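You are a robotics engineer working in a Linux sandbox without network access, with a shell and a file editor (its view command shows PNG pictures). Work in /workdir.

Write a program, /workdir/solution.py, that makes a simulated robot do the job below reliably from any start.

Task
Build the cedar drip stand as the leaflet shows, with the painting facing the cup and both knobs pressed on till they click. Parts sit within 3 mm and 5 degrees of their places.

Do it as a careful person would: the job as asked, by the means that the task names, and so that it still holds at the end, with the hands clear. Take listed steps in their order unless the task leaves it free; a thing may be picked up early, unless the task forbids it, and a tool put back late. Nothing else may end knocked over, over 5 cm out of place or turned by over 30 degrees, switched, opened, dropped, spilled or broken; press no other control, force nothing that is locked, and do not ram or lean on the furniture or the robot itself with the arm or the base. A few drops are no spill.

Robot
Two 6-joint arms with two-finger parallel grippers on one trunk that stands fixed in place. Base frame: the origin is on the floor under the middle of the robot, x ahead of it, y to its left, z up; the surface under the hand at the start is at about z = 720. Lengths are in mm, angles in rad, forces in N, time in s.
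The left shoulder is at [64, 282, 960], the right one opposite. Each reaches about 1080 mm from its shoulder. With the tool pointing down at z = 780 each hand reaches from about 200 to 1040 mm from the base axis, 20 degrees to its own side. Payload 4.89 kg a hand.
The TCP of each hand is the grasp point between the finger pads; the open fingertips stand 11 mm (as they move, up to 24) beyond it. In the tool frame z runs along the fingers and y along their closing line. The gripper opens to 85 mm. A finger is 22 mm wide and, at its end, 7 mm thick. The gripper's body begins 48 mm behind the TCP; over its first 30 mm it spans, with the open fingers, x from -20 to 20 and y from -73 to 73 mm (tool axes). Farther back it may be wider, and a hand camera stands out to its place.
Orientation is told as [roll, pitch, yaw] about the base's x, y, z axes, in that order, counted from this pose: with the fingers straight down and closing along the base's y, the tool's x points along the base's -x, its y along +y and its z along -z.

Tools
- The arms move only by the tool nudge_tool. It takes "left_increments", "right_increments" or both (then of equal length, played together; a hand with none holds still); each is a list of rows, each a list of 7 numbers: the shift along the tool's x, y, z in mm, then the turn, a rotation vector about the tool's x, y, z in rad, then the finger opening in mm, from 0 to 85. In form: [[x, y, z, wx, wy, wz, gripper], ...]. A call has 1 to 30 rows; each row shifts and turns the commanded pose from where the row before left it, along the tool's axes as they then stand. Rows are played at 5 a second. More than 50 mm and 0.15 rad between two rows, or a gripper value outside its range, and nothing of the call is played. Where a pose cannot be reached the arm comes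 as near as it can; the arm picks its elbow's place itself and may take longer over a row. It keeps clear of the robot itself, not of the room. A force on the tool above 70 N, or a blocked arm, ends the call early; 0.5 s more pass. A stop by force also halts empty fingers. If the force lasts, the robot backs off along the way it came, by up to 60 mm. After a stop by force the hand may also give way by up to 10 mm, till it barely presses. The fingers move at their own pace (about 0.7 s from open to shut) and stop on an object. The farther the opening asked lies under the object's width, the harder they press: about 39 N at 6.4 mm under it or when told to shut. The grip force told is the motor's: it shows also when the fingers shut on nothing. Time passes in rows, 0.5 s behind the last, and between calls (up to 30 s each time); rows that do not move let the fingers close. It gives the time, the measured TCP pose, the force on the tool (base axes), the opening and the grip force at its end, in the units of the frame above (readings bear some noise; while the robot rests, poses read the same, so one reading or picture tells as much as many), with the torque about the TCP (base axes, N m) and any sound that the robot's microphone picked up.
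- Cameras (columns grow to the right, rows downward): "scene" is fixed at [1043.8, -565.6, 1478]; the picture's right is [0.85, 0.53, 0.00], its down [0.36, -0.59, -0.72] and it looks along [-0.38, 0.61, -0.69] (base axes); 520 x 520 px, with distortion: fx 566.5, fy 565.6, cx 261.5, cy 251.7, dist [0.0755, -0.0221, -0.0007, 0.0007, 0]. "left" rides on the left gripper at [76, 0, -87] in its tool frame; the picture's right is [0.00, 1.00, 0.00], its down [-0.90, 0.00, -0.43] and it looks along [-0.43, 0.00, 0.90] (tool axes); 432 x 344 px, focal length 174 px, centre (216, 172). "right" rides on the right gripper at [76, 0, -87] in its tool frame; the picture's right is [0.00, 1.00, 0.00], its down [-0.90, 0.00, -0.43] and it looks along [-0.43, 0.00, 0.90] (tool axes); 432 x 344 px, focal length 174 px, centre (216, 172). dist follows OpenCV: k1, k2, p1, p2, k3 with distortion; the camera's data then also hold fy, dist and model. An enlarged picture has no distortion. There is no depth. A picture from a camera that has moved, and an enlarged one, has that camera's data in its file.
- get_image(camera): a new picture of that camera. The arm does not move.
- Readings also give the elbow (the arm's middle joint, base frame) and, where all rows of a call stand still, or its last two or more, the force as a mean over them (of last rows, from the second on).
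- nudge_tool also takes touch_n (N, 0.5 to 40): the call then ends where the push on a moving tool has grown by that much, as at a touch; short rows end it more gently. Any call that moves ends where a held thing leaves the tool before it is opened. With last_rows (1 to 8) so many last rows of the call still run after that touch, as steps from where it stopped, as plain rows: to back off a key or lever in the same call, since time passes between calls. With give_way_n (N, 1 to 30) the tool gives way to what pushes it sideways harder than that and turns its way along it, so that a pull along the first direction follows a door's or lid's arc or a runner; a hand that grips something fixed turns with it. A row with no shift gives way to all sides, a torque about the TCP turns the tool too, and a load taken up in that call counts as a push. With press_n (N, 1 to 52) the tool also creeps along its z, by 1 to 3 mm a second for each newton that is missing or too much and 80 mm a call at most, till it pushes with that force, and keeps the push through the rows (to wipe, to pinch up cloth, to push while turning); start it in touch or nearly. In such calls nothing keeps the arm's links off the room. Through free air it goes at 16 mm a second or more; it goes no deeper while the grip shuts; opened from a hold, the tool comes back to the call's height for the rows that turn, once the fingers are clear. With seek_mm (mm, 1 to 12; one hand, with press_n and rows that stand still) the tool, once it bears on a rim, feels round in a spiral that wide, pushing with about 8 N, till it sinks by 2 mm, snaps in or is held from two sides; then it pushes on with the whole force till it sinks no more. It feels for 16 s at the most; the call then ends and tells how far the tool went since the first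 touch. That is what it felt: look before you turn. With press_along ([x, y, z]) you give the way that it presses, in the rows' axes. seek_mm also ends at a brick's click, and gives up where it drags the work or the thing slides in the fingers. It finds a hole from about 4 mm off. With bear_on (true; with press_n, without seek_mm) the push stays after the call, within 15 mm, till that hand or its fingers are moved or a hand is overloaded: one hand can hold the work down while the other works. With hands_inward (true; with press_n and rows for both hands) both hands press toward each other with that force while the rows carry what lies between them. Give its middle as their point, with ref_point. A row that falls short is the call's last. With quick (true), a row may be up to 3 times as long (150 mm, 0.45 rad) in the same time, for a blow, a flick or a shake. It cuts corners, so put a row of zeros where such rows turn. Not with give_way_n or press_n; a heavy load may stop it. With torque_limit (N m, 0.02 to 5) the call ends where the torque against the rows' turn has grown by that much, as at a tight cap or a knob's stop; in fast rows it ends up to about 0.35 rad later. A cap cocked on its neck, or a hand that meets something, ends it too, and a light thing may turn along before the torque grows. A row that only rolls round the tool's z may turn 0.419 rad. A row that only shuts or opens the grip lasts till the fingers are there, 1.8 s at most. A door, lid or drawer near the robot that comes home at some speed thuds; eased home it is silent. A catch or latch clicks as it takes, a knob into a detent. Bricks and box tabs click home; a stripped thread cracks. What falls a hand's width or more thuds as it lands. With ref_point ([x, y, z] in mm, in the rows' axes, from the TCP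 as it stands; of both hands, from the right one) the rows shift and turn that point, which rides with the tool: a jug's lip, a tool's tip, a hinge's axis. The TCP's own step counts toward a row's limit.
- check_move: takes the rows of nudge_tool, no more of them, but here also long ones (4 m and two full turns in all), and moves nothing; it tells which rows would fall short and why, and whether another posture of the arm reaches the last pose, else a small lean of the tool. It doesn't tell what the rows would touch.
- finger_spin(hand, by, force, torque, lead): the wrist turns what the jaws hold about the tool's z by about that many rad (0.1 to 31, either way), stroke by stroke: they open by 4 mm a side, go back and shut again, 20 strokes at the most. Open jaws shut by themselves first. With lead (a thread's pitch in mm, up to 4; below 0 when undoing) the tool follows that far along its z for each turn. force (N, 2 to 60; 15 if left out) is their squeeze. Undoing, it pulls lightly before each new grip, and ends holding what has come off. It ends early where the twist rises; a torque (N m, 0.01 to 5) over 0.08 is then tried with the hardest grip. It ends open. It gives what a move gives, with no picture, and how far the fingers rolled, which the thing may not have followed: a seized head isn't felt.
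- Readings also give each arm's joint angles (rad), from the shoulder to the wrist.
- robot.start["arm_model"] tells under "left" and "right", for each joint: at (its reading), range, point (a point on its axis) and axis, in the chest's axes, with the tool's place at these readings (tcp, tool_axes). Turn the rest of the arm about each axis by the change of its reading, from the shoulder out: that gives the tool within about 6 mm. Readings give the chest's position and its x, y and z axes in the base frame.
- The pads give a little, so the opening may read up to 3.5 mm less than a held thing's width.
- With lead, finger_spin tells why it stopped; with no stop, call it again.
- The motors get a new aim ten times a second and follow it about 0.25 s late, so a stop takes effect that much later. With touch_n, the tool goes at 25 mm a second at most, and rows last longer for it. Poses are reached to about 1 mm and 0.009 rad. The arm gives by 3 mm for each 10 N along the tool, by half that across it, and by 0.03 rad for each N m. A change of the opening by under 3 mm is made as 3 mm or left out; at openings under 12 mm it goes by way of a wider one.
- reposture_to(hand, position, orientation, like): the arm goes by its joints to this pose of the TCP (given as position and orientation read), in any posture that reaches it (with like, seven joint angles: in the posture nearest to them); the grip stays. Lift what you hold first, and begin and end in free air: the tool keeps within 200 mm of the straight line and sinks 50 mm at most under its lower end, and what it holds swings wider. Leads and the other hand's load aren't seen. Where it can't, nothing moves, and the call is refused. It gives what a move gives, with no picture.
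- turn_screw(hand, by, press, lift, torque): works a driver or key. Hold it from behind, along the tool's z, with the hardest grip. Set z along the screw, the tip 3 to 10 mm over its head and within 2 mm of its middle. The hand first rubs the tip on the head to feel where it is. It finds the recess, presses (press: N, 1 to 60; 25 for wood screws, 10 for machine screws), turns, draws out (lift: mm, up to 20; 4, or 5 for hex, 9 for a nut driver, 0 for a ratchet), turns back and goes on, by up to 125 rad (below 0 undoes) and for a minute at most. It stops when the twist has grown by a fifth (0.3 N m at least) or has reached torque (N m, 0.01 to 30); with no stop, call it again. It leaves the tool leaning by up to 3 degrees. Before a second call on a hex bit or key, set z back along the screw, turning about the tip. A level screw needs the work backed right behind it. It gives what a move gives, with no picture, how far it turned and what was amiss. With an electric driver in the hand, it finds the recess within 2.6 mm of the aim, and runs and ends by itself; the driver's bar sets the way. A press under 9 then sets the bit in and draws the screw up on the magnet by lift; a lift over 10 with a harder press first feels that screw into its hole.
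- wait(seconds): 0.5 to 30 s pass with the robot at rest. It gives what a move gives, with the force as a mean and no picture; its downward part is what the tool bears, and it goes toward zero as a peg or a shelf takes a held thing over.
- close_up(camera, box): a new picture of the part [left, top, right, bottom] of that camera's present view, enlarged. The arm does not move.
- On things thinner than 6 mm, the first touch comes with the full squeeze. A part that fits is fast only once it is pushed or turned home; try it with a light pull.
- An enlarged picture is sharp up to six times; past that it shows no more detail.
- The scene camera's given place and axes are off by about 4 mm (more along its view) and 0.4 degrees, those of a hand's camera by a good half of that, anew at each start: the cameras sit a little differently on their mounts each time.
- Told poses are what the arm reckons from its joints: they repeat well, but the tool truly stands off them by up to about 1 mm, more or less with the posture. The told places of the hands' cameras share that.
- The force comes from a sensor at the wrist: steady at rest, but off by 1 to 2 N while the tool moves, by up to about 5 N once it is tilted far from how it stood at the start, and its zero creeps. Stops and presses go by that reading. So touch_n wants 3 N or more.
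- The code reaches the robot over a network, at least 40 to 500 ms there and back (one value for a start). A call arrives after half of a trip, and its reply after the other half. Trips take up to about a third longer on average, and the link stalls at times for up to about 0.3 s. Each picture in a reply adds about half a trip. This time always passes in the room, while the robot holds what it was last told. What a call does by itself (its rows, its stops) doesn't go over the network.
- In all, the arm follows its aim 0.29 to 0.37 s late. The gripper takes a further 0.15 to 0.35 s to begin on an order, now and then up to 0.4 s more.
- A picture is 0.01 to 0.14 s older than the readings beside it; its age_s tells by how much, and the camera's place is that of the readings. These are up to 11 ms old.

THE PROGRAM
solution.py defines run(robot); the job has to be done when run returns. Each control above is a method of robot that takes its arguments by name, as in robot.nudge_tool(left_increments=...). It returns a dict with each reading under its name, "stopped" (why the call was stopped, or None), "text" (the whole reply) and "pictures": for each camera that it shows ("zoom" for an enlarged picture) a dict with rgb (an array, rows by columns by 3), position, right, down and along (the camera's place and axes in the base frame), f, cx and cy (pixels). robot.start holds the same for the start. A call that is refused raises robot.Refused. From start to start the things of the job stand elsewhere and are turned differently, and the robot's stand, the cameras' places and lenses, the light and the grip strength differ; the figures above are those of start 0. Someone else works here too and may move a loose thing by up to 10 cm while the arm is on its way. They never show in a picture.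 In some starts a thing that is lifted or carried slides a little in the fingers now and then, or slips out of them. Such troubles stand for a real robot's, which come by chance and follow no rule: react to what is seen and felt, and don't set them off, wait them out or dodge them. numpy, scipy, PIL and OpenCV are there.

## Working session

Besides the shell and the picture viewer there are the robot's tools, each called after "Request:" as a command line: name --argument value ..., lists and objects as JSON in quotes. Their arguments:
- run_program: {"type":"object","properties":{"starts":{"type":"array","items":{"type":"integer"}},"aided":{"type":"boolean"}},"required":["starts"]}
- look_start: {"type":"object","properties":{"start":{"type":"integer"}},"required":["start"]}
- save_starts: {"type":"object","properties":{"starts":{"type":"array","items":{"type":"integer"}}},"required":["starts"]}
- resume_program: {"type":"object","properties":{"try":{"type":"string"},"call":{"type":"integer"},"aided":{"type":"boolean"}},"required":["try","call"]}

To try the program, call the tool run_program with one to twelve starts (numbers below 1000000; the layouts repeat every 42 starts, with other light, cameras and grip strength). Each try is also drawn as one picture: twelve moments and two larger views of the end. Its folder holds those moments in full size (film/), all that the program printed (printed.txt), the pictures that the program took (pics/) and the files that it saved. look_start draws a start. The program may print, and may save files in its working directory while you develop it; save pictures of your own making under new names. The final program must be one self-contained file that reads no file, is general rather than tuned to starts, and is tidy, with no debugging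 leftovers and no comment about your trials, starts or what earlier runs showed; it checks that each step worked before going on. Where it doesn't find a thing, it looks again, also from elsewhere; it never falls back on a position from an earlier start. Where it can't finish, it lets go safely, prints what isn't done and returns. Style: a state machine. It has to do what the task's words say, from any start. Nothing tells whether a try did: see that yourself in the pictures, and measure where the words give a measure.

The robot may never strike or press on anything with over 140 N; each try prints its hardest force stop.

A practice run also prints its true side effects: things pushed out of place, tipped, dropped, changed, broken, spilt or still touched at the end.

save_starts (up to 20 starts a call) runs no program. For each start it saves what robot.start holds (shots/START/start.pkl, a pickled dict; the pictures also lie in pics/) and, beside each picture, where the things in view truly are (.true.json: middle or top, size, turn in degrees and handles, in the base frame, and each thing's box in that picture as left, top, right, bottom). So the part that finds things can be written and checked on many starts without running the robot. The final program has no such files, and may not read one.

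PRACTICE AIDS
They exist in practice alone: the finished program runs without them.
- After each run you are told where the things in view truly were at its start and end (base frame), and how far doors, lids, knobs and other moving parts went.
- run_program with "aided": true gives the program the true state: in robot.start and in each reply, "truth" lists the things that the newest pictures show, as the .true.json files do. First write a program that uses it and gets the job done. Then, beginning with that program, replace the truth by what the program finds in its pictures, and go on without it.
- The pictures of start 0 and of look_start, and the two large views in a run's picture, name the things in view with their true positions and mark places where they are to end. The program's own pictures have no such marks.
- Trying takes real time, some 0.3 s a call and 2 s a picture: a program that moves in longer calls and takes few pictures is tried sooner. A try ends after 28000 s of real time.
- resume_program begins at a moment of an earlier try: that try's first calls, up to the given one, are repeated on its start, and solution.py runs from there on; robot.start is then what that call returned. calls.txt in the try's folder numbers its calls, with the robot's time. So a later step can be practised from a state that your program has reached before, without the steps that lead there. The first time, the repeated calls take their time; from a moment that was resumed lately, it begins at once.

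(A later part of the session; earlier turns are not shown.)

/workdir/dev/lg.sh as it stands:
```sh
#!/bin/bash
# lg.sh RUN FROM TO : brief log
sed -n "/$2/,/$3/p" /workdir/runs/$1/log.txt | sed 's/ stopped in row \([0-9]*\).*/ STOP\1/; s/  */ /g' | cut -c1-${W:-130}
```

```bash
cd /workdir && cat src/60_bench.py
```

```text
# ---------------------------------------------------------------- planning

APPROACH, STANDOFF = 55.0, 35.0
SHOULDER = np.eye(6)[1]
NO_LOAD = np.zeros((0, 4))


class Route:
    """The search for a free way of an arm, with its load, from where it is to a set of joints."""

    ROW = vec(0.05, 0.05, 0.06, 0.11, 0.11, 0.12)

    def __init__(self, arm, end, obstacles, load):
        self.arm, self.start, self.end = arm, arm.joints, end
        self.around = max(arm.opening, arm.grip), obstacles, load
        self.ends = [(arm.kinematics.chain(q)[0][:3, 3], arm.room(q, *self.around)) for q in (self.start, end)]

    def clear(self, q, margin):
        """Whether the arm keeps the margin here; near a tight end of the way it needs less."""
        point = self.arm.kinematics.chain(q)[0][:3, 3]
        needed = min(margin, *(room - 1.5 + 0.15 * np.linalg.norm(point - end) for end, room in self.ends))
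        return point[0] > 300 and self.arm.room(q, *self.around) > needed

    def leg(self, a, b, density=1):
        return np.linspace(a, b, density * (int((abs(b - a) / self.ROW).max()) + 1) + 1)[1:]

    def free(self, a, b, margin):
        return all(self.clear(q, margin) for q in RANDOM.permutation(self.leg(a, b, 2)))

    def rows(self, stations):
        """The joints row by row, with a halt at each corner."""
        return [q for a, b in zip(stations, stations[1:]) for q in (*self.leg(a, b), b)][:-1]

    def plain(self, margins):
        """Straight there, or with the arm lifted on the way; None where neither is free."""
        lifts = [(a, b) for lift in (0.02, 0.06, 0.13, 0.23, 0.36, 0.5)
                 for a, b in ((lift, lift / 8), (lift / 8, lift), (lift, lift))]
        ways = [[]] + [[self.start + a * SHOULDER, self.end + b * SHOULDER] for a, b in lifts]
        for margin, vias in itertools.product(margins, ways):
            stations = [self.start, *vias, self.end]
            if all(self.free(a, b, margin) for a, b in zip(stations, stations[1:])):
                return self.rows(stations)
        return None

    def winding(self, margin=10.0):
        """The shortest free way through stations that are strewn at random, or None."""
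        kinematics, nodes = self.arm.kinematics, [self.start, self.end]
        for share, spread in zip(RANDOM.uniform(-0.5, 1.5, 300).clip(0, 1), RANDOM.uniform(0.3, 4.0, 300)):
            q = self.start + share * (self.end - self.start) + spread * (RANDOM.normal(size=6) * self.ROW + 0.1 * SHOULDER)
            if kinematics.joints(kinematics.chain(q)[0]) is not None and self.clear(q, margin):
                nodes.append(q)
        lengths, known = np.linalg.norm((np.array(nodes)[:, None] - nodes) / self.ROW, axis=2) ** 1.15 + 4, set()
        for _ in range(500):
            before, way = csgraph.dijkstra(lengths, indices=1, return_predecessors=True)[1], [0]
            while way[-1] != 1 and before[way[-1]] >= 0:
                way.append(before[way[-1]])
            legs = sorted(set(zip(way, way[1:])) - known)
            blocked = next((leg for leg in legs if not self.free(nodes[leg[0]], nodes[leg[1]], margin) or known.add(leg)), None)
            if blocked is None:
                return self.rows([nodes[i] for i in way]) or None
            lengths[blocked] = lengths[blocked[::-1]] = 0
        return None


class Plan:
    """Which arm takes a part, by which grasp, and the pose in which it sets the part down.

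    `mating` tells that the goal is in the stand, `final` that the part stays there,
    `aloft` that the part is not set down but held out there to the other hand.
    """

    def __init__(self, arm, grasp, goal, cost, mating, final=True, aloft=False):
        self.arm, self.grasp, self.goal, self.cost = arm, grasp, goal, cost
        self.mating, self.final, self.aloft = mating, final, aloft


class Bench:
    """What stands on the table, and how the arms can get about among it.

    `giver` is the arm that holds a part out to the other one, if any does.
    """

    def __init__(self, arms):
        self.arms, self.giver = arms, None
        self.parts = leaflet_steps()
        self.base = self.parts[0]
        self.fixtures, self.bounds = Solids(), Solids.box((150, 1500), (-1200, 1200), (TABLE - 100, TABLE))
        self.middle, self.table, self.trays, self.bare_wood, self.site = None, None, [], None, None

    def furnish(self, trays, wood):
        """Put in the table as far as `wood` shows it, the trays, and their rails, slot and holder, and the leaflet."""
        right, left = self.trays = sorted(trays, key=lambda T: T[1, 3])
        self.middle = raised(blend(right, left, 0.5), -TRAY_HEIGHT)
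        x, y, _ = apply(inv(self.middle), np.insert(CELLS, 2, TABLE, 1)).T
        edge = -510 - 60 * np.mean(wood.ravel()[(abs(x) < 150) & (abs(y + 540) < 30)] > 0.5)
        self.table = Solids.box((-365, 415), (edge, 560), (-40, 0), self.middle)
        self.fixtures = (TRAY.solids.placed(right) + TRAY.solids.placed(left)
                         + Solids.box((-47, -37), (-107, 7), (0, 8), right)
                         + Solids.box((62, 72), (-107, 7), (0, 8), right)
                         + Solids.box((-101, -19), (61, 79), (0, 10), right)
                         + Solids.box((10, 130), (-60, -52), (0, 12), left)
                         + Solids.box((10, 130), (52, 60), (0, 12), left)
                         + Solids.box((-136, -44), (-111, -19), (0, HOLDER_HEIGHT), left)
                         + LEAFLET.solids.placed(self.middle @ at(-155, 0, 0)))
        self.bounds += Solids.box((-400, 700), (560, 1200), (0, 200), self.middle)
        self.bounds += Solids.box((-100, 700), (620, 1200), (0, 390), self.middle)

    def other(self, arm):
        return self.arms[1 - self.arms.index(arm)]

    def things(self, without=()):
        return sum((p.solids() for p in self.parts if p.T is not None and p not in without), self.fixtures)

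    def obstacles(self, arm, without=(), parked=False, ground=None):
        other = self.other(arm)
        theirs = other.solids_at(other.park, FULL_OPEN) if parked else other.solids()
        if other is self.giver and not parked:
            return self.beside(other, other.joints, other.opening + 16, without)
        return (ground or self.bounds) + self.things(without) + theirs.grown(25.0)

    def beside(self, giver, q, opening, without):
        """The obstacles for an arm that works close to the other one, which is at these joints."""
        links = giver.kinematics.link_solids(q).grown(10.0)
        return self.bounds + self.things(without) + giver.solids_at(q, opening).grown(3.0) + links

    def subject(self, part):
        return Subject(part.kind.shape, part.T, self.things([part]))

    def stand(self, without=None):
        """The cedar pieces that are built in so far, as one subject in the base's frame."""
        shape = Shape("cedar", 4.0)
        pieces = [p for p in self.parts if p.done and p.kind.colour == "cedar" and p is not without]
        for part in pieces:
            shape.join(part.kind.shape, part.seat)
        return Subject(shape, self.base.T, self.things(pieces))

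    def move_stand(self, T):
        for part in self.parts:
            if part.done:
                part.T = T @ part.seat

    def twins(self, part):
        return [p for p in self.parts if p.kind is part.kind and p is not part and not p.done]

    def seats(self, part):
        if part is self.base:
            return [self.site]
        return [(self.base.T if self.base.done else self.site) @ part.seat @ at(0, 0, 0, spin) for spin in part.kind.spins]

    def possible(self, part, T, slack):
        """Whether the part can be at T: in a place that is made for it, or not sunk into what stands firm."""
        homes = [self.trays[tray] @ store for tray, store in part.kind.stores]
        homes += [self.base.T @ p.seat for p in self.parts if p.kind is part.kind and self.base.done]
        firm = self.bounds + self.things([p for p in self.parts if p is part or not p.done])
        sunk = firm.distances(apply(T, part.kind.balls[:, :3])).min(0) < -slack
        return sunk.mean() < 0.25 or any(gap(T, home)[0] < 15 for home in homes)

    def nearly_seated(self, part):
        """Whether the part has come to lie in its seat, as far as a first look can tell."""
        distance, degrees = min((gap(part.T, seat) for seat in self.seats(part)), key=sum)
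        return distance < 7 and degrees < 12 and self.base.done

    def lift(self, part, T):
        """How far a part has to go straight up from T; more where it sticks in the stand."""
        seats = [self.base.T @ p.seat for p in self.parts[1:] if p.kind is part.kind and self.base.done]
        inside = [S[2, 3] - T[2, 3] + part.kind.entry + 25 for S in seats if np.hypot(*(S - T)[:2, 3]) < 15]
        return max([part.kind.lift] + inside)

    def taking(self, part, arm, grasp, T, obstacles, lift):
        """The cost of coming up to the part at T, shutting the fingers on it and lifting it."""
        G = T @ grasp.T
        cost = arm.ease([G, backed(G, APPROACH / 2), backed(G, APPROACH)], grasp.opening, obstacles)
        if cost == np.inf or part.kind.shape.solids.room(moved_balls(grasp.T, arm.balls_at(grasp.width)[1])) < -3.2:
            return np.inf
        return max(cost, arm.ease([G, raised(G, lift / 2), raised(G, lift)], grasp.width, obstacles))

    def picks(self, part, T):
        """The (arm, grasp, cost) by which the part can be taken from T, the better grasps first."""
        arms = [(arm, self.obstacles(arm, [part], not self.giver)) for arm in self.arms if arm is not self.giver]
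        lift = 0.0 if self.giver else self.lift(part, T)
        for grasp, (arm, around) in itertools.product(part.kind.grasps, arms):
            cost = self.taking(part, arm, grasp, T, around, lift)
            if cost < np.inf:
                yield arm, grasp, grasp.cost + cost

    def placing(self, arm, grasp, P, height, obstacles):
        """The cost of coming down to the tool pose P from this height, letting go and backing off."""
        cost = arm.ease([P, backed(P, APPROACH / 2), backed(P, APPROACH)], grasp.opening, obstacles)
        if cost < np.inf:
            way_down = [raised(P, h) for h in np.linspace(height, 0, 2 + int(height / 30))]
            cost = max(cost, arm.ease(way_down, grasp.width, obstacles))
        return cost + max(P[2, 2] + 0.6, 0)

    def plan(self, part, picks, goals, mating, enough=0.3):
        """The cheapest way found to bring the part to one of the goals, or None."""
        height = part.kind.entry + STANDOFF if mating else part.kind.lift
        obstacles = {arm: self.obstacles(arm, [part], parked=True) for arm in self.arms}
        best, known = Plan(None, None, None, np.inf, mating), {}
        for arm, grasp, cost in picks:
            if grasp.cost + enough > best.cost:
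                break
            for goal in goals:
                P = goal @ grasp.T
                key = arm, (np.round(P * (50, 50, 50, 1)) + 0.0).tobytes()
                if key not in known:
                    known[key] = self.placing(arm, grasp, P, height, obstacles[arm])
                if cost + known[key] < best.cost:
                    best = Plan(arm, grasp, goal, cost + known[key], mating)
        return best if best.arm else None

    def direct(self, part, T, enough=0.3):
        """A plan that takes the part from T straight to its seat."""
        return self.plan(part, self.picks(part, T), self.seats(part), part is not self.base, enough)

    def direct_or_twin(self, part, enough=0.3):
        """A direct plan, if need be after the part has changed roles with one of its kind."""
        def swap(twin):
            if part.kind.round:
                part.seat, twin.seat = twin.seat, part.seat
            else:
                part.T, twin.T = twin.T, part.T

        plan = self.direct(part, part.T, enough)
        for twin in self.twins(part):
            if not plan and twin.T is not None and not self.giver:
                swap(twin)
                plan = self.direct(part, part.T, enough)
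                if not plan:
                    swap(twin)
        return plan

    def small_parts(self):
        return [part for part in self.parts if part.kind.round and part.T is not None and not part.done]

    def stand_space(self):
        return Solids.box((-85, 85), (-70, 70), (-20, 200), self.base.T if self.base.done else self.site)

    def on_the_site(self):
        """A small part that lies where the stand is to be built, or too near to be taken afterwards."""
        for part in [] if self.base.done else self.small_parts():
            if self.stand_space().distances(apply(part.T, part.kind.middle[None])).min() < 70:
                return part
        return None

    def hindrance(self, part):
        """A small part without which this one could be built in."""
        for other in self.small_parts():
            if other is not part and gap(other.T, part.T)[0] < 250:
                T, other.T = other.T, None
                plan = self.direct(part, part.T, 0.6) or self.indirect(part)
                other.T = T
                if plan:
                    return other
        return None

    def free_spots(self, part):
        """Bare places on the table and the trays, away from the stand, the roomiest first."""
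        flat = GRID[::6, ::6].reshape(-1, 2)
        level = np.where(self.bare_wood[::6, ::6].ravel() > 0.8, TABLE, np.nan)
        for tray in self.trays:
            edge = (abs(apply(inv(tray), np.insert(flat, 2, 0, 1))[:, :2]) - (155, 120)).max(1)
            level = np.where(edge < -45, TABLE + TRAY_HEIGHT, np.where(edge < 45, np.nan, level))
        spots = np.column_stack([flat, level])[np.isfinite(level)]
        away = (self.things([part]) + self.bounds + self.stand_space().grown(30)).distances(spots + EZ * 45)
        away = np.where(abs(away - 45) < 0.5, np.inf, away).min(0)
        reach = np.min([np.hypot(*(spots - arm.kinematics.foot)[:, :2].T) for arm in self.arms], 0)
        worth = np.minimum(away, 130) - 0.3 * abs(reach - 620) - 0.04 * np.hypot(*(spots - part.T[:3, 3])[:, :2].T)
        inland, chosen = (abs(self.table.local(spots)[0]) < self.table.halves - (90, 130, -50)).all(1), []
        for i in np.argsort(-worth):
            if away[i] > 50 and inland[i] and all(np.linalg.norm(spots[i] - spot) > 80 for spot in chosen):
                chosen.append(spots[i])
        return chosen[:14]

    def stops(self, part, on_table=True):
        """Where the part can be set down to be taken anew, as (alike poses, mating)."""
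        kind = part.kind
        if kind is KINDS["post"]:
            for twin in self.twins(part):
                yield self.seats(twin), True
        for spot, rest in itertools.product(self.free_spots(part) if on_table and kind is not KINDS["panel"] else [], kind.rests):
            centred = shifted(rest, -apply(rest, kind.middle) * (1, 1, 0))
            poses = [at(*spot, yaw) @ centred for yaw in range(0, 360, 15)]
            if kind.round and tilt_of(rest) < 1:
                yield poses, False
                continue
            around = self.things([part])
            for T in poses[::2]:
                if around.room(moved_balls(raised(T, 3), kind.balls)) > 2:
                    yield [T @ at(0, 0, 0, spin) for spin in kind.spins], False

    def stopover(self, part, picks, on_table=True):
        """The first leg of a way by which the part is set down and taken anew, or None."""
        giver, self.giver, found = self.giver, None, None
        for goals, mating in self.stops(part, on_table) if picks else []:
            first = self.plan(part, picks, goals, mating, 0.6)
            second = first and self.direct(part, part.kind.levelled(first.goal), 0.6)
            if second:
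                found = Plan(first.arm, first.grasp, first.goal, first.cost + second.cost + 1.0, mating, final=False)
                break
        self.giver = giver
        return found

    def offers(self, part, arm, grasp):
        """Poses in which the arm can hold the part out, each with the obstacles for the other arm."""
        around, load = self.obstacles(arm, [part], parked=True), moved_balls(inv(grasp.T), part.kind.balls)
        for tilt, azimuth, roll in itertools.product((55, 72, 35), (60, 85, 35), range(0, 360, 30)):
            R = frame(*slanted(180 + arm.kinematics.side * azimuth, tilt)) @ about(EZ, roll) @ grasp.T[:3, :3].T
            T = pose(R, apply(self.middle, (170, 0, 220)) - R @ part.kind.middle)
            P = T @ grasp.T
            if arm.ease([P, backed(P, APPROACH)], grasp.opening, around, load) < 0.3:
                yield T, self.beside(arm, arm.kinematics.joints(P), grasp.width + 16, [part])

    def handover(self, part, picks, finals, twice):
        """The first leg of a way by which the part goes to the other hand, or there and back, or None.

        `finals` holds for each arm the grasps with which it can build the part in.
        """
        rounds = 3 if twice else 16
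        for arm, grasp, cost in sorted(picks, key=lambda pick: pick[2] + RANDOM.random()):
            taker, hand = self.other(arm), arm.hand(grasp.width + 16).placed(grasp.T)
            untried = finals[taker] if not twice else RANDOM.permutation(part.kind.grasps)[:120] if finals[arm] else []
            untried = [g for g in untried if hand.room(moved_balls(g.T, np.vstack(taker.balls_at(g.opening)))) > 8]
            rounds -= bool(untried)
            for T, around in self.offers(part, arm, grasp) if untried and rounds >= 0 else []:
                for onward in [g for g in untried if self.taking(part, taker, g, T, around, 0.0) < 0.45]:
                    if not twice or self.handover(part, [(taker, onward, 0.0)], finals, False):
                        return Plan(arm, grasp, T, cost, False, final=False, aloft=True)
                    untried.remove(onward)
        return None

    def indirect(self, part, picks=None):
        """The first leg of a way by which the part comes into a grasp that it can be built in with, or None."""
        picks, seats = picks or list(self.picks(part, part.T)), self.seats(part)
        if part.kind.round or part is self.base:
            return self.stopover(part, picks)
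        finals = {arm: [g for g in part.kind.grasps if picks and self.plan(part, [(arm, g, 0.0)], seats, True)]
                  for arm in self.arms}
        return (self.stopover(part, picks, on_table=False) or self.handover(part, picks, finals, False)
                or self.stopover(part, picks) or self.handover(part, picks, finals, True))

    def sites(self):
        """Poses for the base between the trays, its front away from the right arm, the handiest first."""
        toward = self.middle[:3, 3] - self.arms[1].kinematics.foot
        handy = np.degrees(np.arctan2(toward[1], toward[0])) + 188 - yaw_of(self.middle)
        for swing, space in sorted(itertools.product(range(-40, 41, 8), (16, 44)), key=lambda o: abs(o[0]) + o[1] / 2):
            yaw = handy + swing
            depth = 85 * abs(np.cos(rad(yaw))) + 70 * abs(np.sin(rad(yaw)))
            yield self.middle @ at(depth + space - 155, 0, BASE_HEIGHT, yaw)

    def rehearse(self, site, limit):
        """The cost of building the stand at this site, as far as it stays under the limit."""
        saved = [(part.T, part.done) for part in self.parts]
        lining = moved_balls(site, self.base.kind.balls)
        total = sum(1.0 for part in self.small_parts() if part.solids().room(lining) < 55)
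        self.base.T, self.base.done = site, True
        for part in self.parts[1:]:
            if part.T is not None and part.kind is not KINDS["knob"] and total < limit:
                plan = self.direct_or_twin(part, 0.6) or self.stopover(part, list(self.picks(part, part.T)), False)
                total += plan.cost if plan else 3.0 if part.kind.round else 6.0
            part.T, part.done = site @ part.seat, True
        for part, (T, done) in zip(self.parts, saved):
            part.T, part.done = T, done
        return total

    def choose_site(self):
        """Settle where the stand is built, and which post goes first and into which mortise."""
        first, second = (part for part in self.parts if part.kind is KINDS["post"])
        options = itertools.product(self.sites(), itertools.permutations((first.seat, second.seat)),
                                    itertools.permutations((first.T, second.T)))
        best, chosen = np.inf, None
        for option in options:
            site, (first.seat, second.seat), (first.T, second.T) = option
            cost = self.rehearse(site, best)
            if cost < best:
                best, chosen = cost - 0.2, option
        self.site, (first.seat, second.seat), (first.T, second.T) = chosen

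    def travel(self, arm, ends, load=NO_LOAD, margins=(30.0, 14.0), keep_off=Solids()):
        """Bring an arm to the first of these sets of joints to which there is a free way."""
        obstacles = self.obstacles(arm) + keep_off
        routes = [Route(arm, q, obstacles, load) for q in ends if q is not None]
        ways = itertools.chain((route.plain(margins) for route in routes), (route.winding() for route in routes))
        joints = next(filter(None, ways), None)
        if joints is None:
            raise Setback(f"the {arm.name} arm finds no free way")
        if abs(joints[-1] - arm.joints).max() > 0.004:
            stopped = arm.play([arm.kinematics.chain(q)[0] for q in joints], step=49.0, angle=0.145)["stopped"]
            if stopped:
                raise Setback(f"the {arm.name} arm was stopped on its way: {stopped}")

    def go(self, arm, T, opening=None, *how):
        """Travel to a pose; the fingers are first set to the opening, where there is room for that."""
        if opening is not None and arm.room(arm.joints, opening, self.obstacles(arm)) < 5:
            self.park(arm)
        if opening is not None:
            arm.set_fingers(opening)
        self.travel(arm, [arm.kinematics.joints(T, 0.0)], *how)
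        if gap(arm.T, T)[0] > 8 and (arm.play([T], step=20.0)["stopped"] or gap(arm.T, T)[0] > 8):
            raise Setback(f"the {arm.name} arm falls short of its aim")

    def park(self, arm):
        self.travel(arm, [arm.park])
```

```bash
cd /workdir/dev && W=220 ./lg.sh 032_start54 "== align .first post. call 159" "== align .first post. call 187" | head -60; cat vf.py; python vf.py 032_start54 26 33 35 37 42 2>&1 | tail
```

```text
== align [first post] call 159 cpu 100
 161 t=430.2 nudge l n=26 p=[857.4 134. 989.5] F=[-0.2 0.8 0.8] o=85.2 
 163 t=439.9 nudge l n=30 p=[ 512.1 40. 1192.6] F=[ 1.9 -0.6 0.7] o=85.2 
 164 t=441.6 nudge l n=4 p=[ 431.1 41. 1153.3] F=[ 1.8 -0.7 0.4] o=85.2 
 fit#39 stand views 1 share 0.69 n 386 moved [1.55 0.85 0.16] [ 0.01 -0.15 -0.83] 0.1s
 fit#40 stand views 1 share 0.52 n 170 moved [ 0.21 -0.32 0.02] [ 0.03 -0.02 -0.63] 0.0s
 fit#41 post views 2 share 0.25 n 650 moved [ 1.22 -0.1 -0.4 ] [-0.54 0.01 0.69] 0.1s
 fit#42 post views 2 share 0.26 n 609 moved [ 4.2 -4.33 -7.31] [3. 2.45 1.14] 0.8s
!! SETBACK it is not made out in the fingers
== recover [first post] call 165 cpu 105
 166 t=443.8 nudge r n=1 p=[788.5 -53.2 909.3] F=[ 0.1 -0.7 -1.8] o=23.9 
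 167 t=449.8 nudge l n=26 p=[ 449.4 525.3 1190.8] F=[ 0.5 0.4 -0.5] o=85.2 
 168 t=450.8 nudge l n=1 p=[ 449.6 525.2 1190.8] F=[ 0.8 0.1 -0.6] o=85.2 
 169 t=452.8 nudge l n=6 p=[ 554.1 451.6 1075. ] F=[-0.2 0.4 -0.3] o=85.2 
 171 t=457.5 nudge l n=19 p=[ 784.2 361.9 1075. ] F=[-0.1 0.1 -0.8] o=85.2 
 173 t=462.3 nudge l n=19 p=[ 450. 524.6 1190.2] F=[ 0.5 -0.1 -0.1] o=85.2 
 fit#43 base views 2 share 0.48 n 730 moved [-1.92 -1.75 -0.07] [ 0.07 -0.08 0.26] 0.1s
 fit#44 stand views 2 share 0.48 n 730 moved [-2. -1.9 0.02] [ 0.07 -0.08 0.28] 2.6s
 fit#45 base views 2 share 0.48 n 730 moved [-2.01 -1.9 0.02] [ 0.07 -0.08 0.28] 3.0s
== carry [first post] call 173 cpu 112
 174 t=469.9 nudge r n=1 p=[787.7 -54.5 909.2] F=[ 1.5 -0.2 -1.6] o=23.9 
== align [first post] call 174 cpu 112
 176 t=477.4 nudge l n=26 p=[ 855. 103.1 1023.3] F=[-0.7 1. 0.6] o=85.2 
 178 t=485.6 nudge l n=25 p=[ 505.8 -60.4 1238.9] F=[ 0.9 -0.6 0.5] o=85.2 
 fit#46 stand views 1 share 0.70 n 282 moved [-0.13 -1.14 0.05] [ 0. -0.04 -0.08] 0.0s
 fit#47 stand views 1 share 0.54 n 119 moved [ 2.2 -1.12 -0.02] [-0.01 -0.01 -0.35] 0.0s
 fit#48 post views 2 share 0.24 n 584 moved [-0.26 -1.1 -0.37] [-0.63 -0.22 0.7 ] 0.1s
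 fit#49 post views 2 share 0.28 n 555 moved [ 1.09 0.59 -11.04] [-2.39 1.14 0.95] 0.6s
!! SETBACK it is not made out in the fingers
== recover [first post] call 179 cpu 116
 180 t=487.5 nudge r n=1 p=[787.7 -54.5 909. ] F=[ 0.4 -0.6 -1.4] o=23.9 
 181 t=493.9 nudge l n=28 p=[ 449.7 525. 1189.1] F=[ 0.2 0.1 -0.2] o=85.2 
 182 t=494.9 nudge l n=1 p=[ 449.8 524.8 1189.1] F=[ 0.2 0. -0.3] o=85.2 
 183 t=497.3 nudge l n=8 p=[ 593.3 457.1 1074.2] F=[-0.2 0.4 -0.3] o=85.2 
 185 t=502.4 nudge l n=21 p=[ 823.5 367.7 1075. ] F=[-0.2 0. -0.5] o=85.2 
 187 t=507.6 nudge l n=21 p=[ 450.2 525.9 1190. ] F=[ 0.4 -0.1 -0.6] o=85.2 
 fit#50 base views 2 share 0.45 n 682 moved [-0.7 0.2 -0.25] [ 0.02 -0.02 -0.25] 0.1s
 fit#51 stand views 2 share 0.45 n 682 moved [-0.74 0.15 -0.19] [ 0.01 -0.03 -0.29] 2.6s
 fit#52 base views 2 share 0.45 n 682 moved [-0.75 0.15 -0.2 ] [ 0.01 -0.03 -0.29] 2.9s
== carry [first post] call 187 cpu 123
== align [first post] call 187 cpu 123
from util import *
import sys
def unpack(d):
    T=d['T']; v=View(dict(along=T[:3,2],down=T[:3,1],position=T[:3,3],f=d['f'],cx=d['centre'][0],cy=d['centre'][1],rgb=d['rgb']),d['tint'])
    v.screens=Solids(*d['screens']); return v
def loadfit(run,n):
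    d=pickle.load(open(glob.glob(f'/workdir/runs/{run}*/fit{n:03d}.pkl')[0],'rb'))
    d['views']=[unpack(v) for v in d['views']]; d['screens']=Solids(*d['screens'])
    if d['name']=='stand':
        s=Shape('cedar',4.); s.samples,s.lathes=d['shape'][:2]; s.solids=Solids(*d['shape'][2]); s.screens=Solids(*d['shape'][3]); d['shape']=s
    else: d['shape']=KINDS[d['name']].shape
    return d
if __name__=='__main__':
    ims=[]
    for n in map(int,sys.argv[2:]):
        d=loadfit(sys.argv[1],n)
        for v in d['views']:
            im=overlay(v,[(d['shape'],d['found'])],1,d['screens']); cv2.putText(im,f"{n} {d['share']:.2f}",(4,14),0,.5,(255,255,255)); ims.append(cv2.resize(im,(int(im.shape[1]*400/im.shape[0]),400),interpolation=cv2.INTER_AREA))
    sheet(ims,min(len(ims),4))
```

```bash
cd /workdir && cat src/30_vision.py
```

```text
# ---------------------------------------------------------------- pictures

EDGE_WEIGHTS = vec(1.0, 1.2, 0.5)


def ramp(x, low, high):
    return np.clip((x - low) / (high - low), 0, 1)


class View:
    """One undistorted picture with its camera's pose and what hides things from it."""

    def __init__(self, picture, tint=(0.0, 0.0)):
        self.T = pose(frame(picture["along"], picture["down"]), picture["position"])
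        self.f, self.centre = picture["f"], vec(picture["cx"], picture["cy"])
        self.rgb = np.asarray(picture["rgb"], np.float32)
        self.size = vec(self.rgb.shape[1], self.rgb.shape[0])
        self.screens = Solids()
        smooth = cv2.GaussianBlur(self.rgb, (0, 0), 0.8)
        r, g, b = np.log(smooth + 6).transpose(2, 0, 1)
        self.light = smooth.mean(2)
        self.warmth, self.yellow = r - g, g - b
        self.balance(tint)
        layers = np.dstack([np.log(self.light + 15), self.redness, self.warmth])
        slope = np.sqrt(sum(g ** 2 for g in np.gradient(layers, axis=(0, 1))) @ EDGE_WEIGHTS / 2)
        self.grain = np.minimum(cv2.medianBlur(np.uint8(np.minimum(slope * 2000, 255)), 17) / np.float32(2000), 0.035)

    def balance(self, tint):
        """Take a colour cast out."""
        self.warmth, self.yellow = self.warmth - float(tint[0]), self.yellow - float(tint[1])
        self.redness = self.warmth - 0.8 * self.yellow
        self.masks = {}

    @property
    def eye(self):
        return self.T[:3, 3]

    def project(self, points):
        """Pixels and depths of points."""
        local = apply(inv(self.T), points)
        depth = np.maximum(local[..., 2], 1.0)
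        return self.centre - 0.5 + self.f * local[..., :2] / depth[..., None], depth

    def shows(self, points, margin=4, grow=2.0):
        pixels, depth = self.project(points)
        inside = ((pixels > margin) & (pixels < self.size - 1 - margin)).all(1) & (depth > 30)
        inside[inside] = ~self.screens.hide(self.eye, points[inside], grow)
        return inside

    def material(self, name):
        """How much each pixel looks like the material, from 0 to 1."""
        if name not in self.masks:
            if name == "cedar":
                mask = ramp(self.redness, 0.07, 0.17) * ramp(self.warmth, 0.3, 0.42)
            elif name == "dark":
                mask = ramp(self.redness, 0.03, 0.13) * ramp(self.light, 125, 85)
            elif name == "dim":
                mask = np.maximum(self.material("dark"), ramp(self.light, 55, 40))
            elif name == "grey":
                mask = ramp(self.warmth + self.yellow, 0.85, 0.68) * ramp(self.light, 25, 45)
            elif name == "enamel":
                mask = 0.7 * ramp(self.warmth + self.yellow, 0.25, -0.1) + 0.3 * ramp(self.yellow, 0.45, 0.33)
            elif name == "pale":
                mask = ramp(self.warmth, 0.44, 0.37) * ramp(self.light, 25, 45)
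            elif name == "wood":
                mask = ramp(self.yellow, 0.3, 0.4) * ramp(self.redness, 0.16, 0.1)
            else:
                mask = np.ones_like(self.light)
            self.masks[name] = mask.astype(np.float32)
        return self.masks[name]

    def seek(self, material, known):
        """Mark as "sought" what looks like the material and unlike the known solid that it ought to show."""
        pixels = np.stack(np.meshgrid(*(np.arange(0.5, n, 2) for n in self.size)), -1)
        rays = np.insert((pixels + 0.5 - self.centre) / self.f, 2, 1.0, -1).reshape(-1, 3)
        hits = np.insert((known + self.screens).hits(self.eye, apply(self.T, rays)), 0, 1e4, 0)
        owner, depth = (a.reshape(pixels.shape[:2]).repeat(2, 0).repeat(2, 1) for a in (hits.argmin(0), hits.min(0)))
        colours, odd = np.dstack([self.warmth, self.redness, np.log(self.light + 10)]), 0.5 * self.material("cedar")
        for k in np.unique(owner):
            warmth, redness, light = (colours[owner == k] - np.median(colours[owner == k], 0)).T
            odd[owner == k] += np.maximum(ramp(np.hypot(warmth, 0.7 * redness), 0.04, 0.1), ramp(light, 0.2, 0.45))
        self.masks["sought"], self.depth = np.minimum(odd, 1) * self.material(material), depth.astype(np.float32)


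def sample(image, pixels):
    """The image's values at an array of pixels with two leading axes."""
    pixels = pixels.astype(np.float32)
    return cv2.remap(image, pixels[..., 0], pixels[..., 1], cv2.INTER_LINEAR, borderMode=cv2.BORDER_REPLICATE)


class Traces:
    """A view's edge strength along the normals of a shape's edges, around one pose."""

    def __init__(self, shape, T, view, reach, pivot, screens):
        samples = shape.outline(apply(inv(T), view.eye))
        points = apply(T, samples[:, 0])
        keep = view.shows(points) & ~screens.hide(view.eye, points, -0.8)
        self.samples, points = samples[keep], points[keep]
        self.count = len(points)
        if self.count < 4:
            self.count = 0
            return
        tangents, inwards = (self.samples[:, k] @ T[:3, :3].T for k in (1, 3))
        pixels, depth = view.project(points)
        along = unit(view.project(points + 0.1 * tangents)[0] - pixels)
        across = along[:, ::-1] * vec(1, -1)
        into = view.project(points + 0.1 * inwards)[0] - pixels
        across *= np.where((across * into).sum(1) < 0, -1, 1)[:, None]
        self.pixels, self.across, self.scale = pixels, across, view.f / depth
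        pull = np.column_stack([across, -((pixels + 0.5 - view.centre) * across).sum(1) / view.f])
        pull = pull @ inv(view.T)[:3, :3] @ T[:3, :3] * self.scale[:, None]
        self.slopes = np.hstack([pull, np.cross(self.samples[:, 0] - pivot, pull)])
        self.half = int(np.clip(reach * np.median(self.scale), 3, 60)) + 4
        steps = np.arange(-self.half, self.half + 1.0)
        grid = pixels[:, None] + across[:, None] * steps[:, None]
        layers = np.dstack([view.light, view.redness, view.warmth, view.material(shape.material)])
        trace = sum(sample(layers, grid + k * along[:, None]) for k in (-1.5, 0, 1.5)) / 3
        change = np.gradient(trace[..., :3], axis=1)
        change[..., 0] /= ndimage.uniform_filter1d(trace[..., 0], 9, axis=1) + 15
        self.strength = np.sqrt(change ** 2 @ EDGE_WEIGHTS)
        inside = np.maximum(np.roll(trace[..., 3], -2, 1), np.roll(trace[..., 3], -3, 1))
        peak = (self.strength >= np.roll(self.strength, 1, 1)) & (self.strength > np.roll(self.strength, -1, 1))
        peak[:, :2] = peak[:, -3:] = False
        self.peaks = peak * ramp(self.strength - 1.2 * sample(view.grain, grid), 0.003, 0.025) * (0.15 + 0.85 * inside)
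        self.peaks *= 0.7 + 0.3 * ramp(self.strength, 0.03, 0.12)
        before, after = np.roll(self.strength, 1, 1), np.roll(self.strength, -1, 1)
        bend = np.minimum(before + after - 2 * self.strength, -1e-6)
        self.places = steps + np.clip(0.5 * (before - after) / bend, -0.5, 0.5)

    def support(self, moves, width):
        """For each small move of the shape, how much edge lies under its samples."""
        steps = np.arange(-self.half, self.half + 1.0)
        field = np.zeros_like(self.peaks)
        spread = max(width * np.median(self.scale), 0.8)
        for k in range(-int(2 * spread), int(2 * spread) + 1):
            near = abs(steps - k) <= self.half
            field = np.maximum(field, np.roll(self.peaks, k, 1) * near * np.exp(-0.5 * (k / spread) ** 2))
        index = np.clip(np.rint(moves @ self.slopes.T).astype(int) + self.half, 0, 2 * self.half)
        return field[np.arange(self.count), index].sum(1)

    def match(self, move, width):
        """For each sample the offset of its likeliest edge, in pixels, and a weight."""
        spread = np.maximum(width * self.scale, 0.9)[:, None]
        miss = (self.places - (self.slopes @ move)[:, None]) / spread
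        weights = self.peaks / (1 + miss ** 2) ** 2
        best = np.arange(self.count), weights.argmax(1)
        return self.places[best], weights[best]


class Fit:
    """A fitted pose, with the share and the number of edge samples that agree."""

    def __init__(self, T, share=0.0, count=0, least=1.0):
        self.T, self.share, self.count = T, share, count
        self.good = share >= least and count >= 20

    def worth(self):
        """Agreeing samples less those that disagree, to choose between fits."""
        return self.count * (self.share - 0.38)

    def unless(self, other):
        """This fit, unless the other one is clearly better."""
        return other if other.worth() > self.worth() + 0.04 * self.count else self


def nudged(T, move, pivot):
    R = turn(move[3:])
    return T @ pose(R, move[:3] + pivot - R @ pivot)


def fit(shape, T, views, shift, angle, screens=Solids(), pivot=None, tries=1200):
    """Fit the shape's pose to the views, starting from T.

    `shift` (mm) and `angle` (degrees) tell how far off T may be along and about the
    shape's own axes; a 3x3 `shift` or `angle` gives other axes as its columns.
    """
    centres = shape.solids.poses[:, :3, 3]
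    pivot = centres[0] if pivot is None else np.asarray(pivot, float)
    basis = np.zeros((6, 6))
    for k, spread in ((0, shift), (3, rad(angle))):
        basis[k:k + 3, k:k + 3] = spread if np.ndim(spread) == 2 else np.eye(3) * spread
    extent = np.linalg.norm(shape.samples[:, 0] - pivot, axis=1).max()
    reach = 1.3 * np.hypot(np.linalg.norm(basis[:3], axis=0).max(),
                           extent * np.linalg.norm(basis[3:], axis=0).max())
    state, result = np.zeros(6), Fit(T)
    for stage, width in enumerate((max(reach / 6, 0.5), max(reach / 14, 0.35), 0.3, 0.2)):
        now = nudged(T, basis @ state, pivot)
        traces = [Traces(shape, now, v, max(reach / 3 ** stage, 1.5), pivot, screens) for v in views]
        traces = [t for t in traces if t.count]
        if not traces:
            return Fit(T)
        step = np.zeros(6)
        if stage < 2 and tries:
            for scatter in (0.55 / 3 ** stage, 0.2 / 3 ** stage):
                steps = step + RANDOM.normal(size=(tries, 6)) * scatter * RANDOM.uniform(0.2, 1.2, (tries, 1))
                steps[0] = step
                score = sum(t.support(steps @ basis.T, width) for t in traces)
                step = steps[np.argmax(score * (1 - 0.02 * ((state + steps) ** 2).sum(1)))]
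        for _ in range(8):
            A, b = np.eye(6) * 4.0, -4.0 * state
            for t in traces:
                offsets, weights = t.match(basis @ step, width)
                J = t.slopes @ basis
                weights = weights / (1.0 + (0.5 * t.scale) ** 2)
                A, b = A + J.T @ (J * weights[:, None]), b + J.T @ (weights * offsets)
            step = np.linalg.solve(A, b)
        state = state + step
        agreement = np.concatenate([t.match(basis @ step, 0.6)[1] for t in traces])
        share = np.minimum(agreement / 0.5, 1).mean()
        result = Fit(nudged(T, basis @ state, pivot), share, len(agreement), shape.least)
    return result


class Subject:
    """A shape in the pose where it is thought to be, with all else that may hide it."""

    def __init__(self, shape, T, screens):
        self.shape, self.T, self.screens = shape, T, screens

    def visible(self, eye, centre, radius):
        """The points of its edges, around the centre, that show from the eye."""
        points = apply(self.T, self.shape.outline(apply(inv(self.T), eye))[:, 0])
        points = points[np.linalg.norm(points - centre, axis=1) < radius]
        return points[~self.screens.hide(eye, points, -0.8)]

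    def fit(self, views, shift, angle, pivot, starts=None):
        """The fit, from one or several starting poses, that explains the most of what is seen."""
        fits = [fit(self.shape, T, views, shift, angle, self.screens, pivot, 800) for T in starts or [self.T]]
        fits = sorted(fits, key=lambda f: -f.worth())[:5]
        if starts:
            fits = [fit(self.shape, f.T, views, np.multiply(shift, 0.3), np.multiply(angle, 0.3), self.screens, pivot, 400)
                    for f in fits]
        return max(fits, key=Fit.worth)


CELL = 4.0
GRID = np.stack(np.meshgrid(np.arange(300, 1164, CELL), np.arange(-760, 704, CELL)), -1)
CELLS = GRID.reshape(-1, 2)


def colour_cast(views):
    """How far the table's wood is off its true colour in these views."""
    points = np.insert(GRID[60:-60:3, 40:160:3].reshape(-1, 2), 2, TABLE, 1)
    colours = np.vstack([sample(np.dstack([v.warmth, v.yellow, v.material("wood")]),
                                v.project(points[v.shows(points)])[0][None])[0] for v in views])
    wood = colours[colours[:, 2] > 0.5, :2]
    return np.median(wood, 0) - vec(0.44, 0.54) if len(wood) > 100 else np.zeros(2)


def level_map(views, material, z, screens=Solids()):
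    """For each cell of the grid at this height, how well all views agree on the material."""
    points = np.insert(GRID, 2, z, -1)
    coarse = points[::2, ::2].reshape(-1, 3)
    total, count = np.zeros(GRID.shape[:2]), np.zeros(GRID.shape[:2])
    for view in views:
        seen = view.shows(coarse)
        seen[seen] = ~screens.hide(view.eye, coarse[seen])
        seen = seen.reshape(len(GRID) // 2, -1).repeat(2, 0).repeat(2, 1)
        total += seen * np.log(sample(view.material(material), view.project(points)[0]) + 0.08)
        count += seen
    return np.where(count > 0, np.exp(total / np.maximum(count, 1)) - 0.08, 0).astype(np.float32)


def footprints(field, solids, rest, yaws, region, count):
    """The best (score, pose) at which the solids, lying as `rest`, match a level map."""
    lying = solids.placed(rest)
    half = int((np.hypot(*lying.poses[:, :2, 3].T) + np.linalg.norm(lying.halves, axis=1)).max() / CELL) + 4
    ticks = np.arange(-half, half + 1) * CELL
    points = np.insert(np.stack(np.meshgrid(ticks, ticks), -1).reshape(-1, 2), 2, 0.0, 1)
    inside = lying.hide(vec(0, 0, 1e5), points).reshape(len(ticks), -1)
    around = ndimage.binary_dilation(inside, iterations=4) & ~ndimage.binary_dilation(inside)
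    kernel = (inside / inside.sum() - around / around.sum()).astype(np.float32)
    turned = [cv2.warpAffine(kernel, cv2.getRotationMatrix2D((half, half), -yaw, 1), kernel.shape) for yaw in yaws]
    scores = np.array([cv2.filter2D(field, -1, k) * region for k in turned])
    highest = np.array([cv2.dilate(layer, np.ones((7, 7))) for layer in scores])
    highest = np.maximum(highest, np.maximum(np.roll(highest, 1, 0), np.roll(highest, -1, 0)))
    peaks = np.argwhere((scores == highest) & (scores > 0.08))
    peaks = peaks[np.argsort(-scores[tuple(peaks.T)])[:count]]
    return [(scores[k, i, j], at(*GRID[i, j], 0, yaws[k]) @ rest) for k, i, j in peaks]


def blobs(field, inner, outer, region, count):
    """The best (score, place) at which a level map has a round patch with nothing like it around."""
    ticks = np.arange(-outer - 12, outer + 13, CELL)
    offsets = ticks + 1j * ticks[:, None]
    ring = (abs(offsets) >= outer) & (abs(offsets) <= outer + 12)
    masks = [abs(offsets) <= inner] + [ring & (np.angle(offsets, True) % 360 // 60 == k) for k in range(6)]
    inside, *around = (cv2.filter2D(field, -1, np.float32(mask / mask.sum())) for mask in masks)
    scores = (inside - 0.6 * np.mean(around, 0) - 0.4 * np.max(around, 0)) * region
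    peaks = np.argwhere((scores == cv2.dilate(scores, np.ones((7, 7)))) & (scores > 0.05))
    return [(scores[i, j], GRID[i, j]) for i, j in sorted(peaks, key=lambda peak: -scores[tuple(peak)])[:count]]


def thickest(views, material, near):
    """The point, close to the given one, around which the views show the most of the material."""
    offsets = np.array(list(itertools.product(np.arange(-15, 16, 1.5), repeat=3)))
    score = -(offsets ** 2).sum(1) / 4000
    for view in views:
        blurred = cv2.GaussianBlur(view.material(material), (0, 0), 7 * view.f / view.project(near)[1])
        score = score + sample(blurred, view.project(near + offsets)[0][None])[0]
    return near + offsets[score.argmax()]


class Hull:
    """The space above the table, with how well the views agree that the thing sought fills each place."""

    STEP, LOW, HIGH = 6.0, vec(300, -760, TABLE - 15), vec(1164, 704, TABLE + 290)

    def __init__(self, views):
        points = np.stack(np.meshgrid(*map(np.arange, self.LOW, self.HIGH, [self.STEP] * 3), indexing="ij"), -1)
        flat, total, count = points.reshape(len(points), -1, 3), 0.5 * np.log(0.1), 0.5
        for view in views:
            pixels, depth = view.project(flat)
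            limit, within = sample(view.depth, pixels), (abs(pixels - view.size / 2) < view.size / 2).all(-1)
            seen = within & (depth > 30) & (depth < limit + 2) & (limit < 2000)
            total, count = total + seen * np.log(sample(view.material("sought"), pixels) + 0.1), count + seen
        self.values = ((np.exp(total / count) - 0.1) * (count > 2)).reshape(points.shape[:3])

    def at(self, points):
        cells = np.rint((points - self.LOW) / self.STEP).astype(int).clip(0, np.subtract(self.values.shape, 1))
        return self.values[cells[..., 0], cells[..., 1], cells[..., 2]]

    def lumps(self, count):
        """The middles of the largest filled places."""
        mass = ndimage.gaussian_filter(self.values ** 2, 22 / self.STEP)
        peaks = np.argwhere((mass == ndimage.maximum_filter(mass, 7)) & (mass > 0.01))
        return self.LOW + self.STEP * peaks[np.argsort(-mass[tuple(peaks.T)])[:count]]

    def lodge(self, kind, middle, swarms=24, size=250):
        """(Score, pose) near the middle in which a part lies in the hull and the space around it does not."""
        strewn = RANDOM.uniform(kind.corners[0] - 15, kind.corners[-1] + 15, (6000, 3))
        around = strewn[abs(kind.shape.solids.distances(strewn).min(0) - 12) < 3][:70] - kind.middle
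        inside = RANDOM.permutation(kind.balls[:, :3])[:70] - kind.middle
        turns, places = Rotation.random(swarms, RANDOM).as_matrix(), np.tile(middle, (swarms, 1))
        for spread in (2.5, 2.0, 1.3, 0.8, 0.8, 0.5, 0.5, 0.3, 0.3):
            moves = RANDOM.normal(size=(swarms * size, 6)) * spread * (np.arange(swarms * size) % size > 0)[:, None]
            turns = Rotation.from_rotvec(0.3 * moves[:, 3:]).as_matrix() @ turns.repeat(size, 0)
            places = 9.0 * moves[:, :3] + places.repeat(size, 0)
            filled, spare = (self.at(points @ turns.transpose(0, 2, 1) + places[:, None]) for points in (inside, around))
            scores = filled.mean(1) - 0.6 * spare.mean(1)
            best = scores.reshape(swarms, size).argmax(1) + size * np.arange(swarms)
            turns, places = turns[best], places[best]
        return [(score, pose(R, place - R @ kind.middle)) for score, R, place in zip(scores[best], turns, places)]
```

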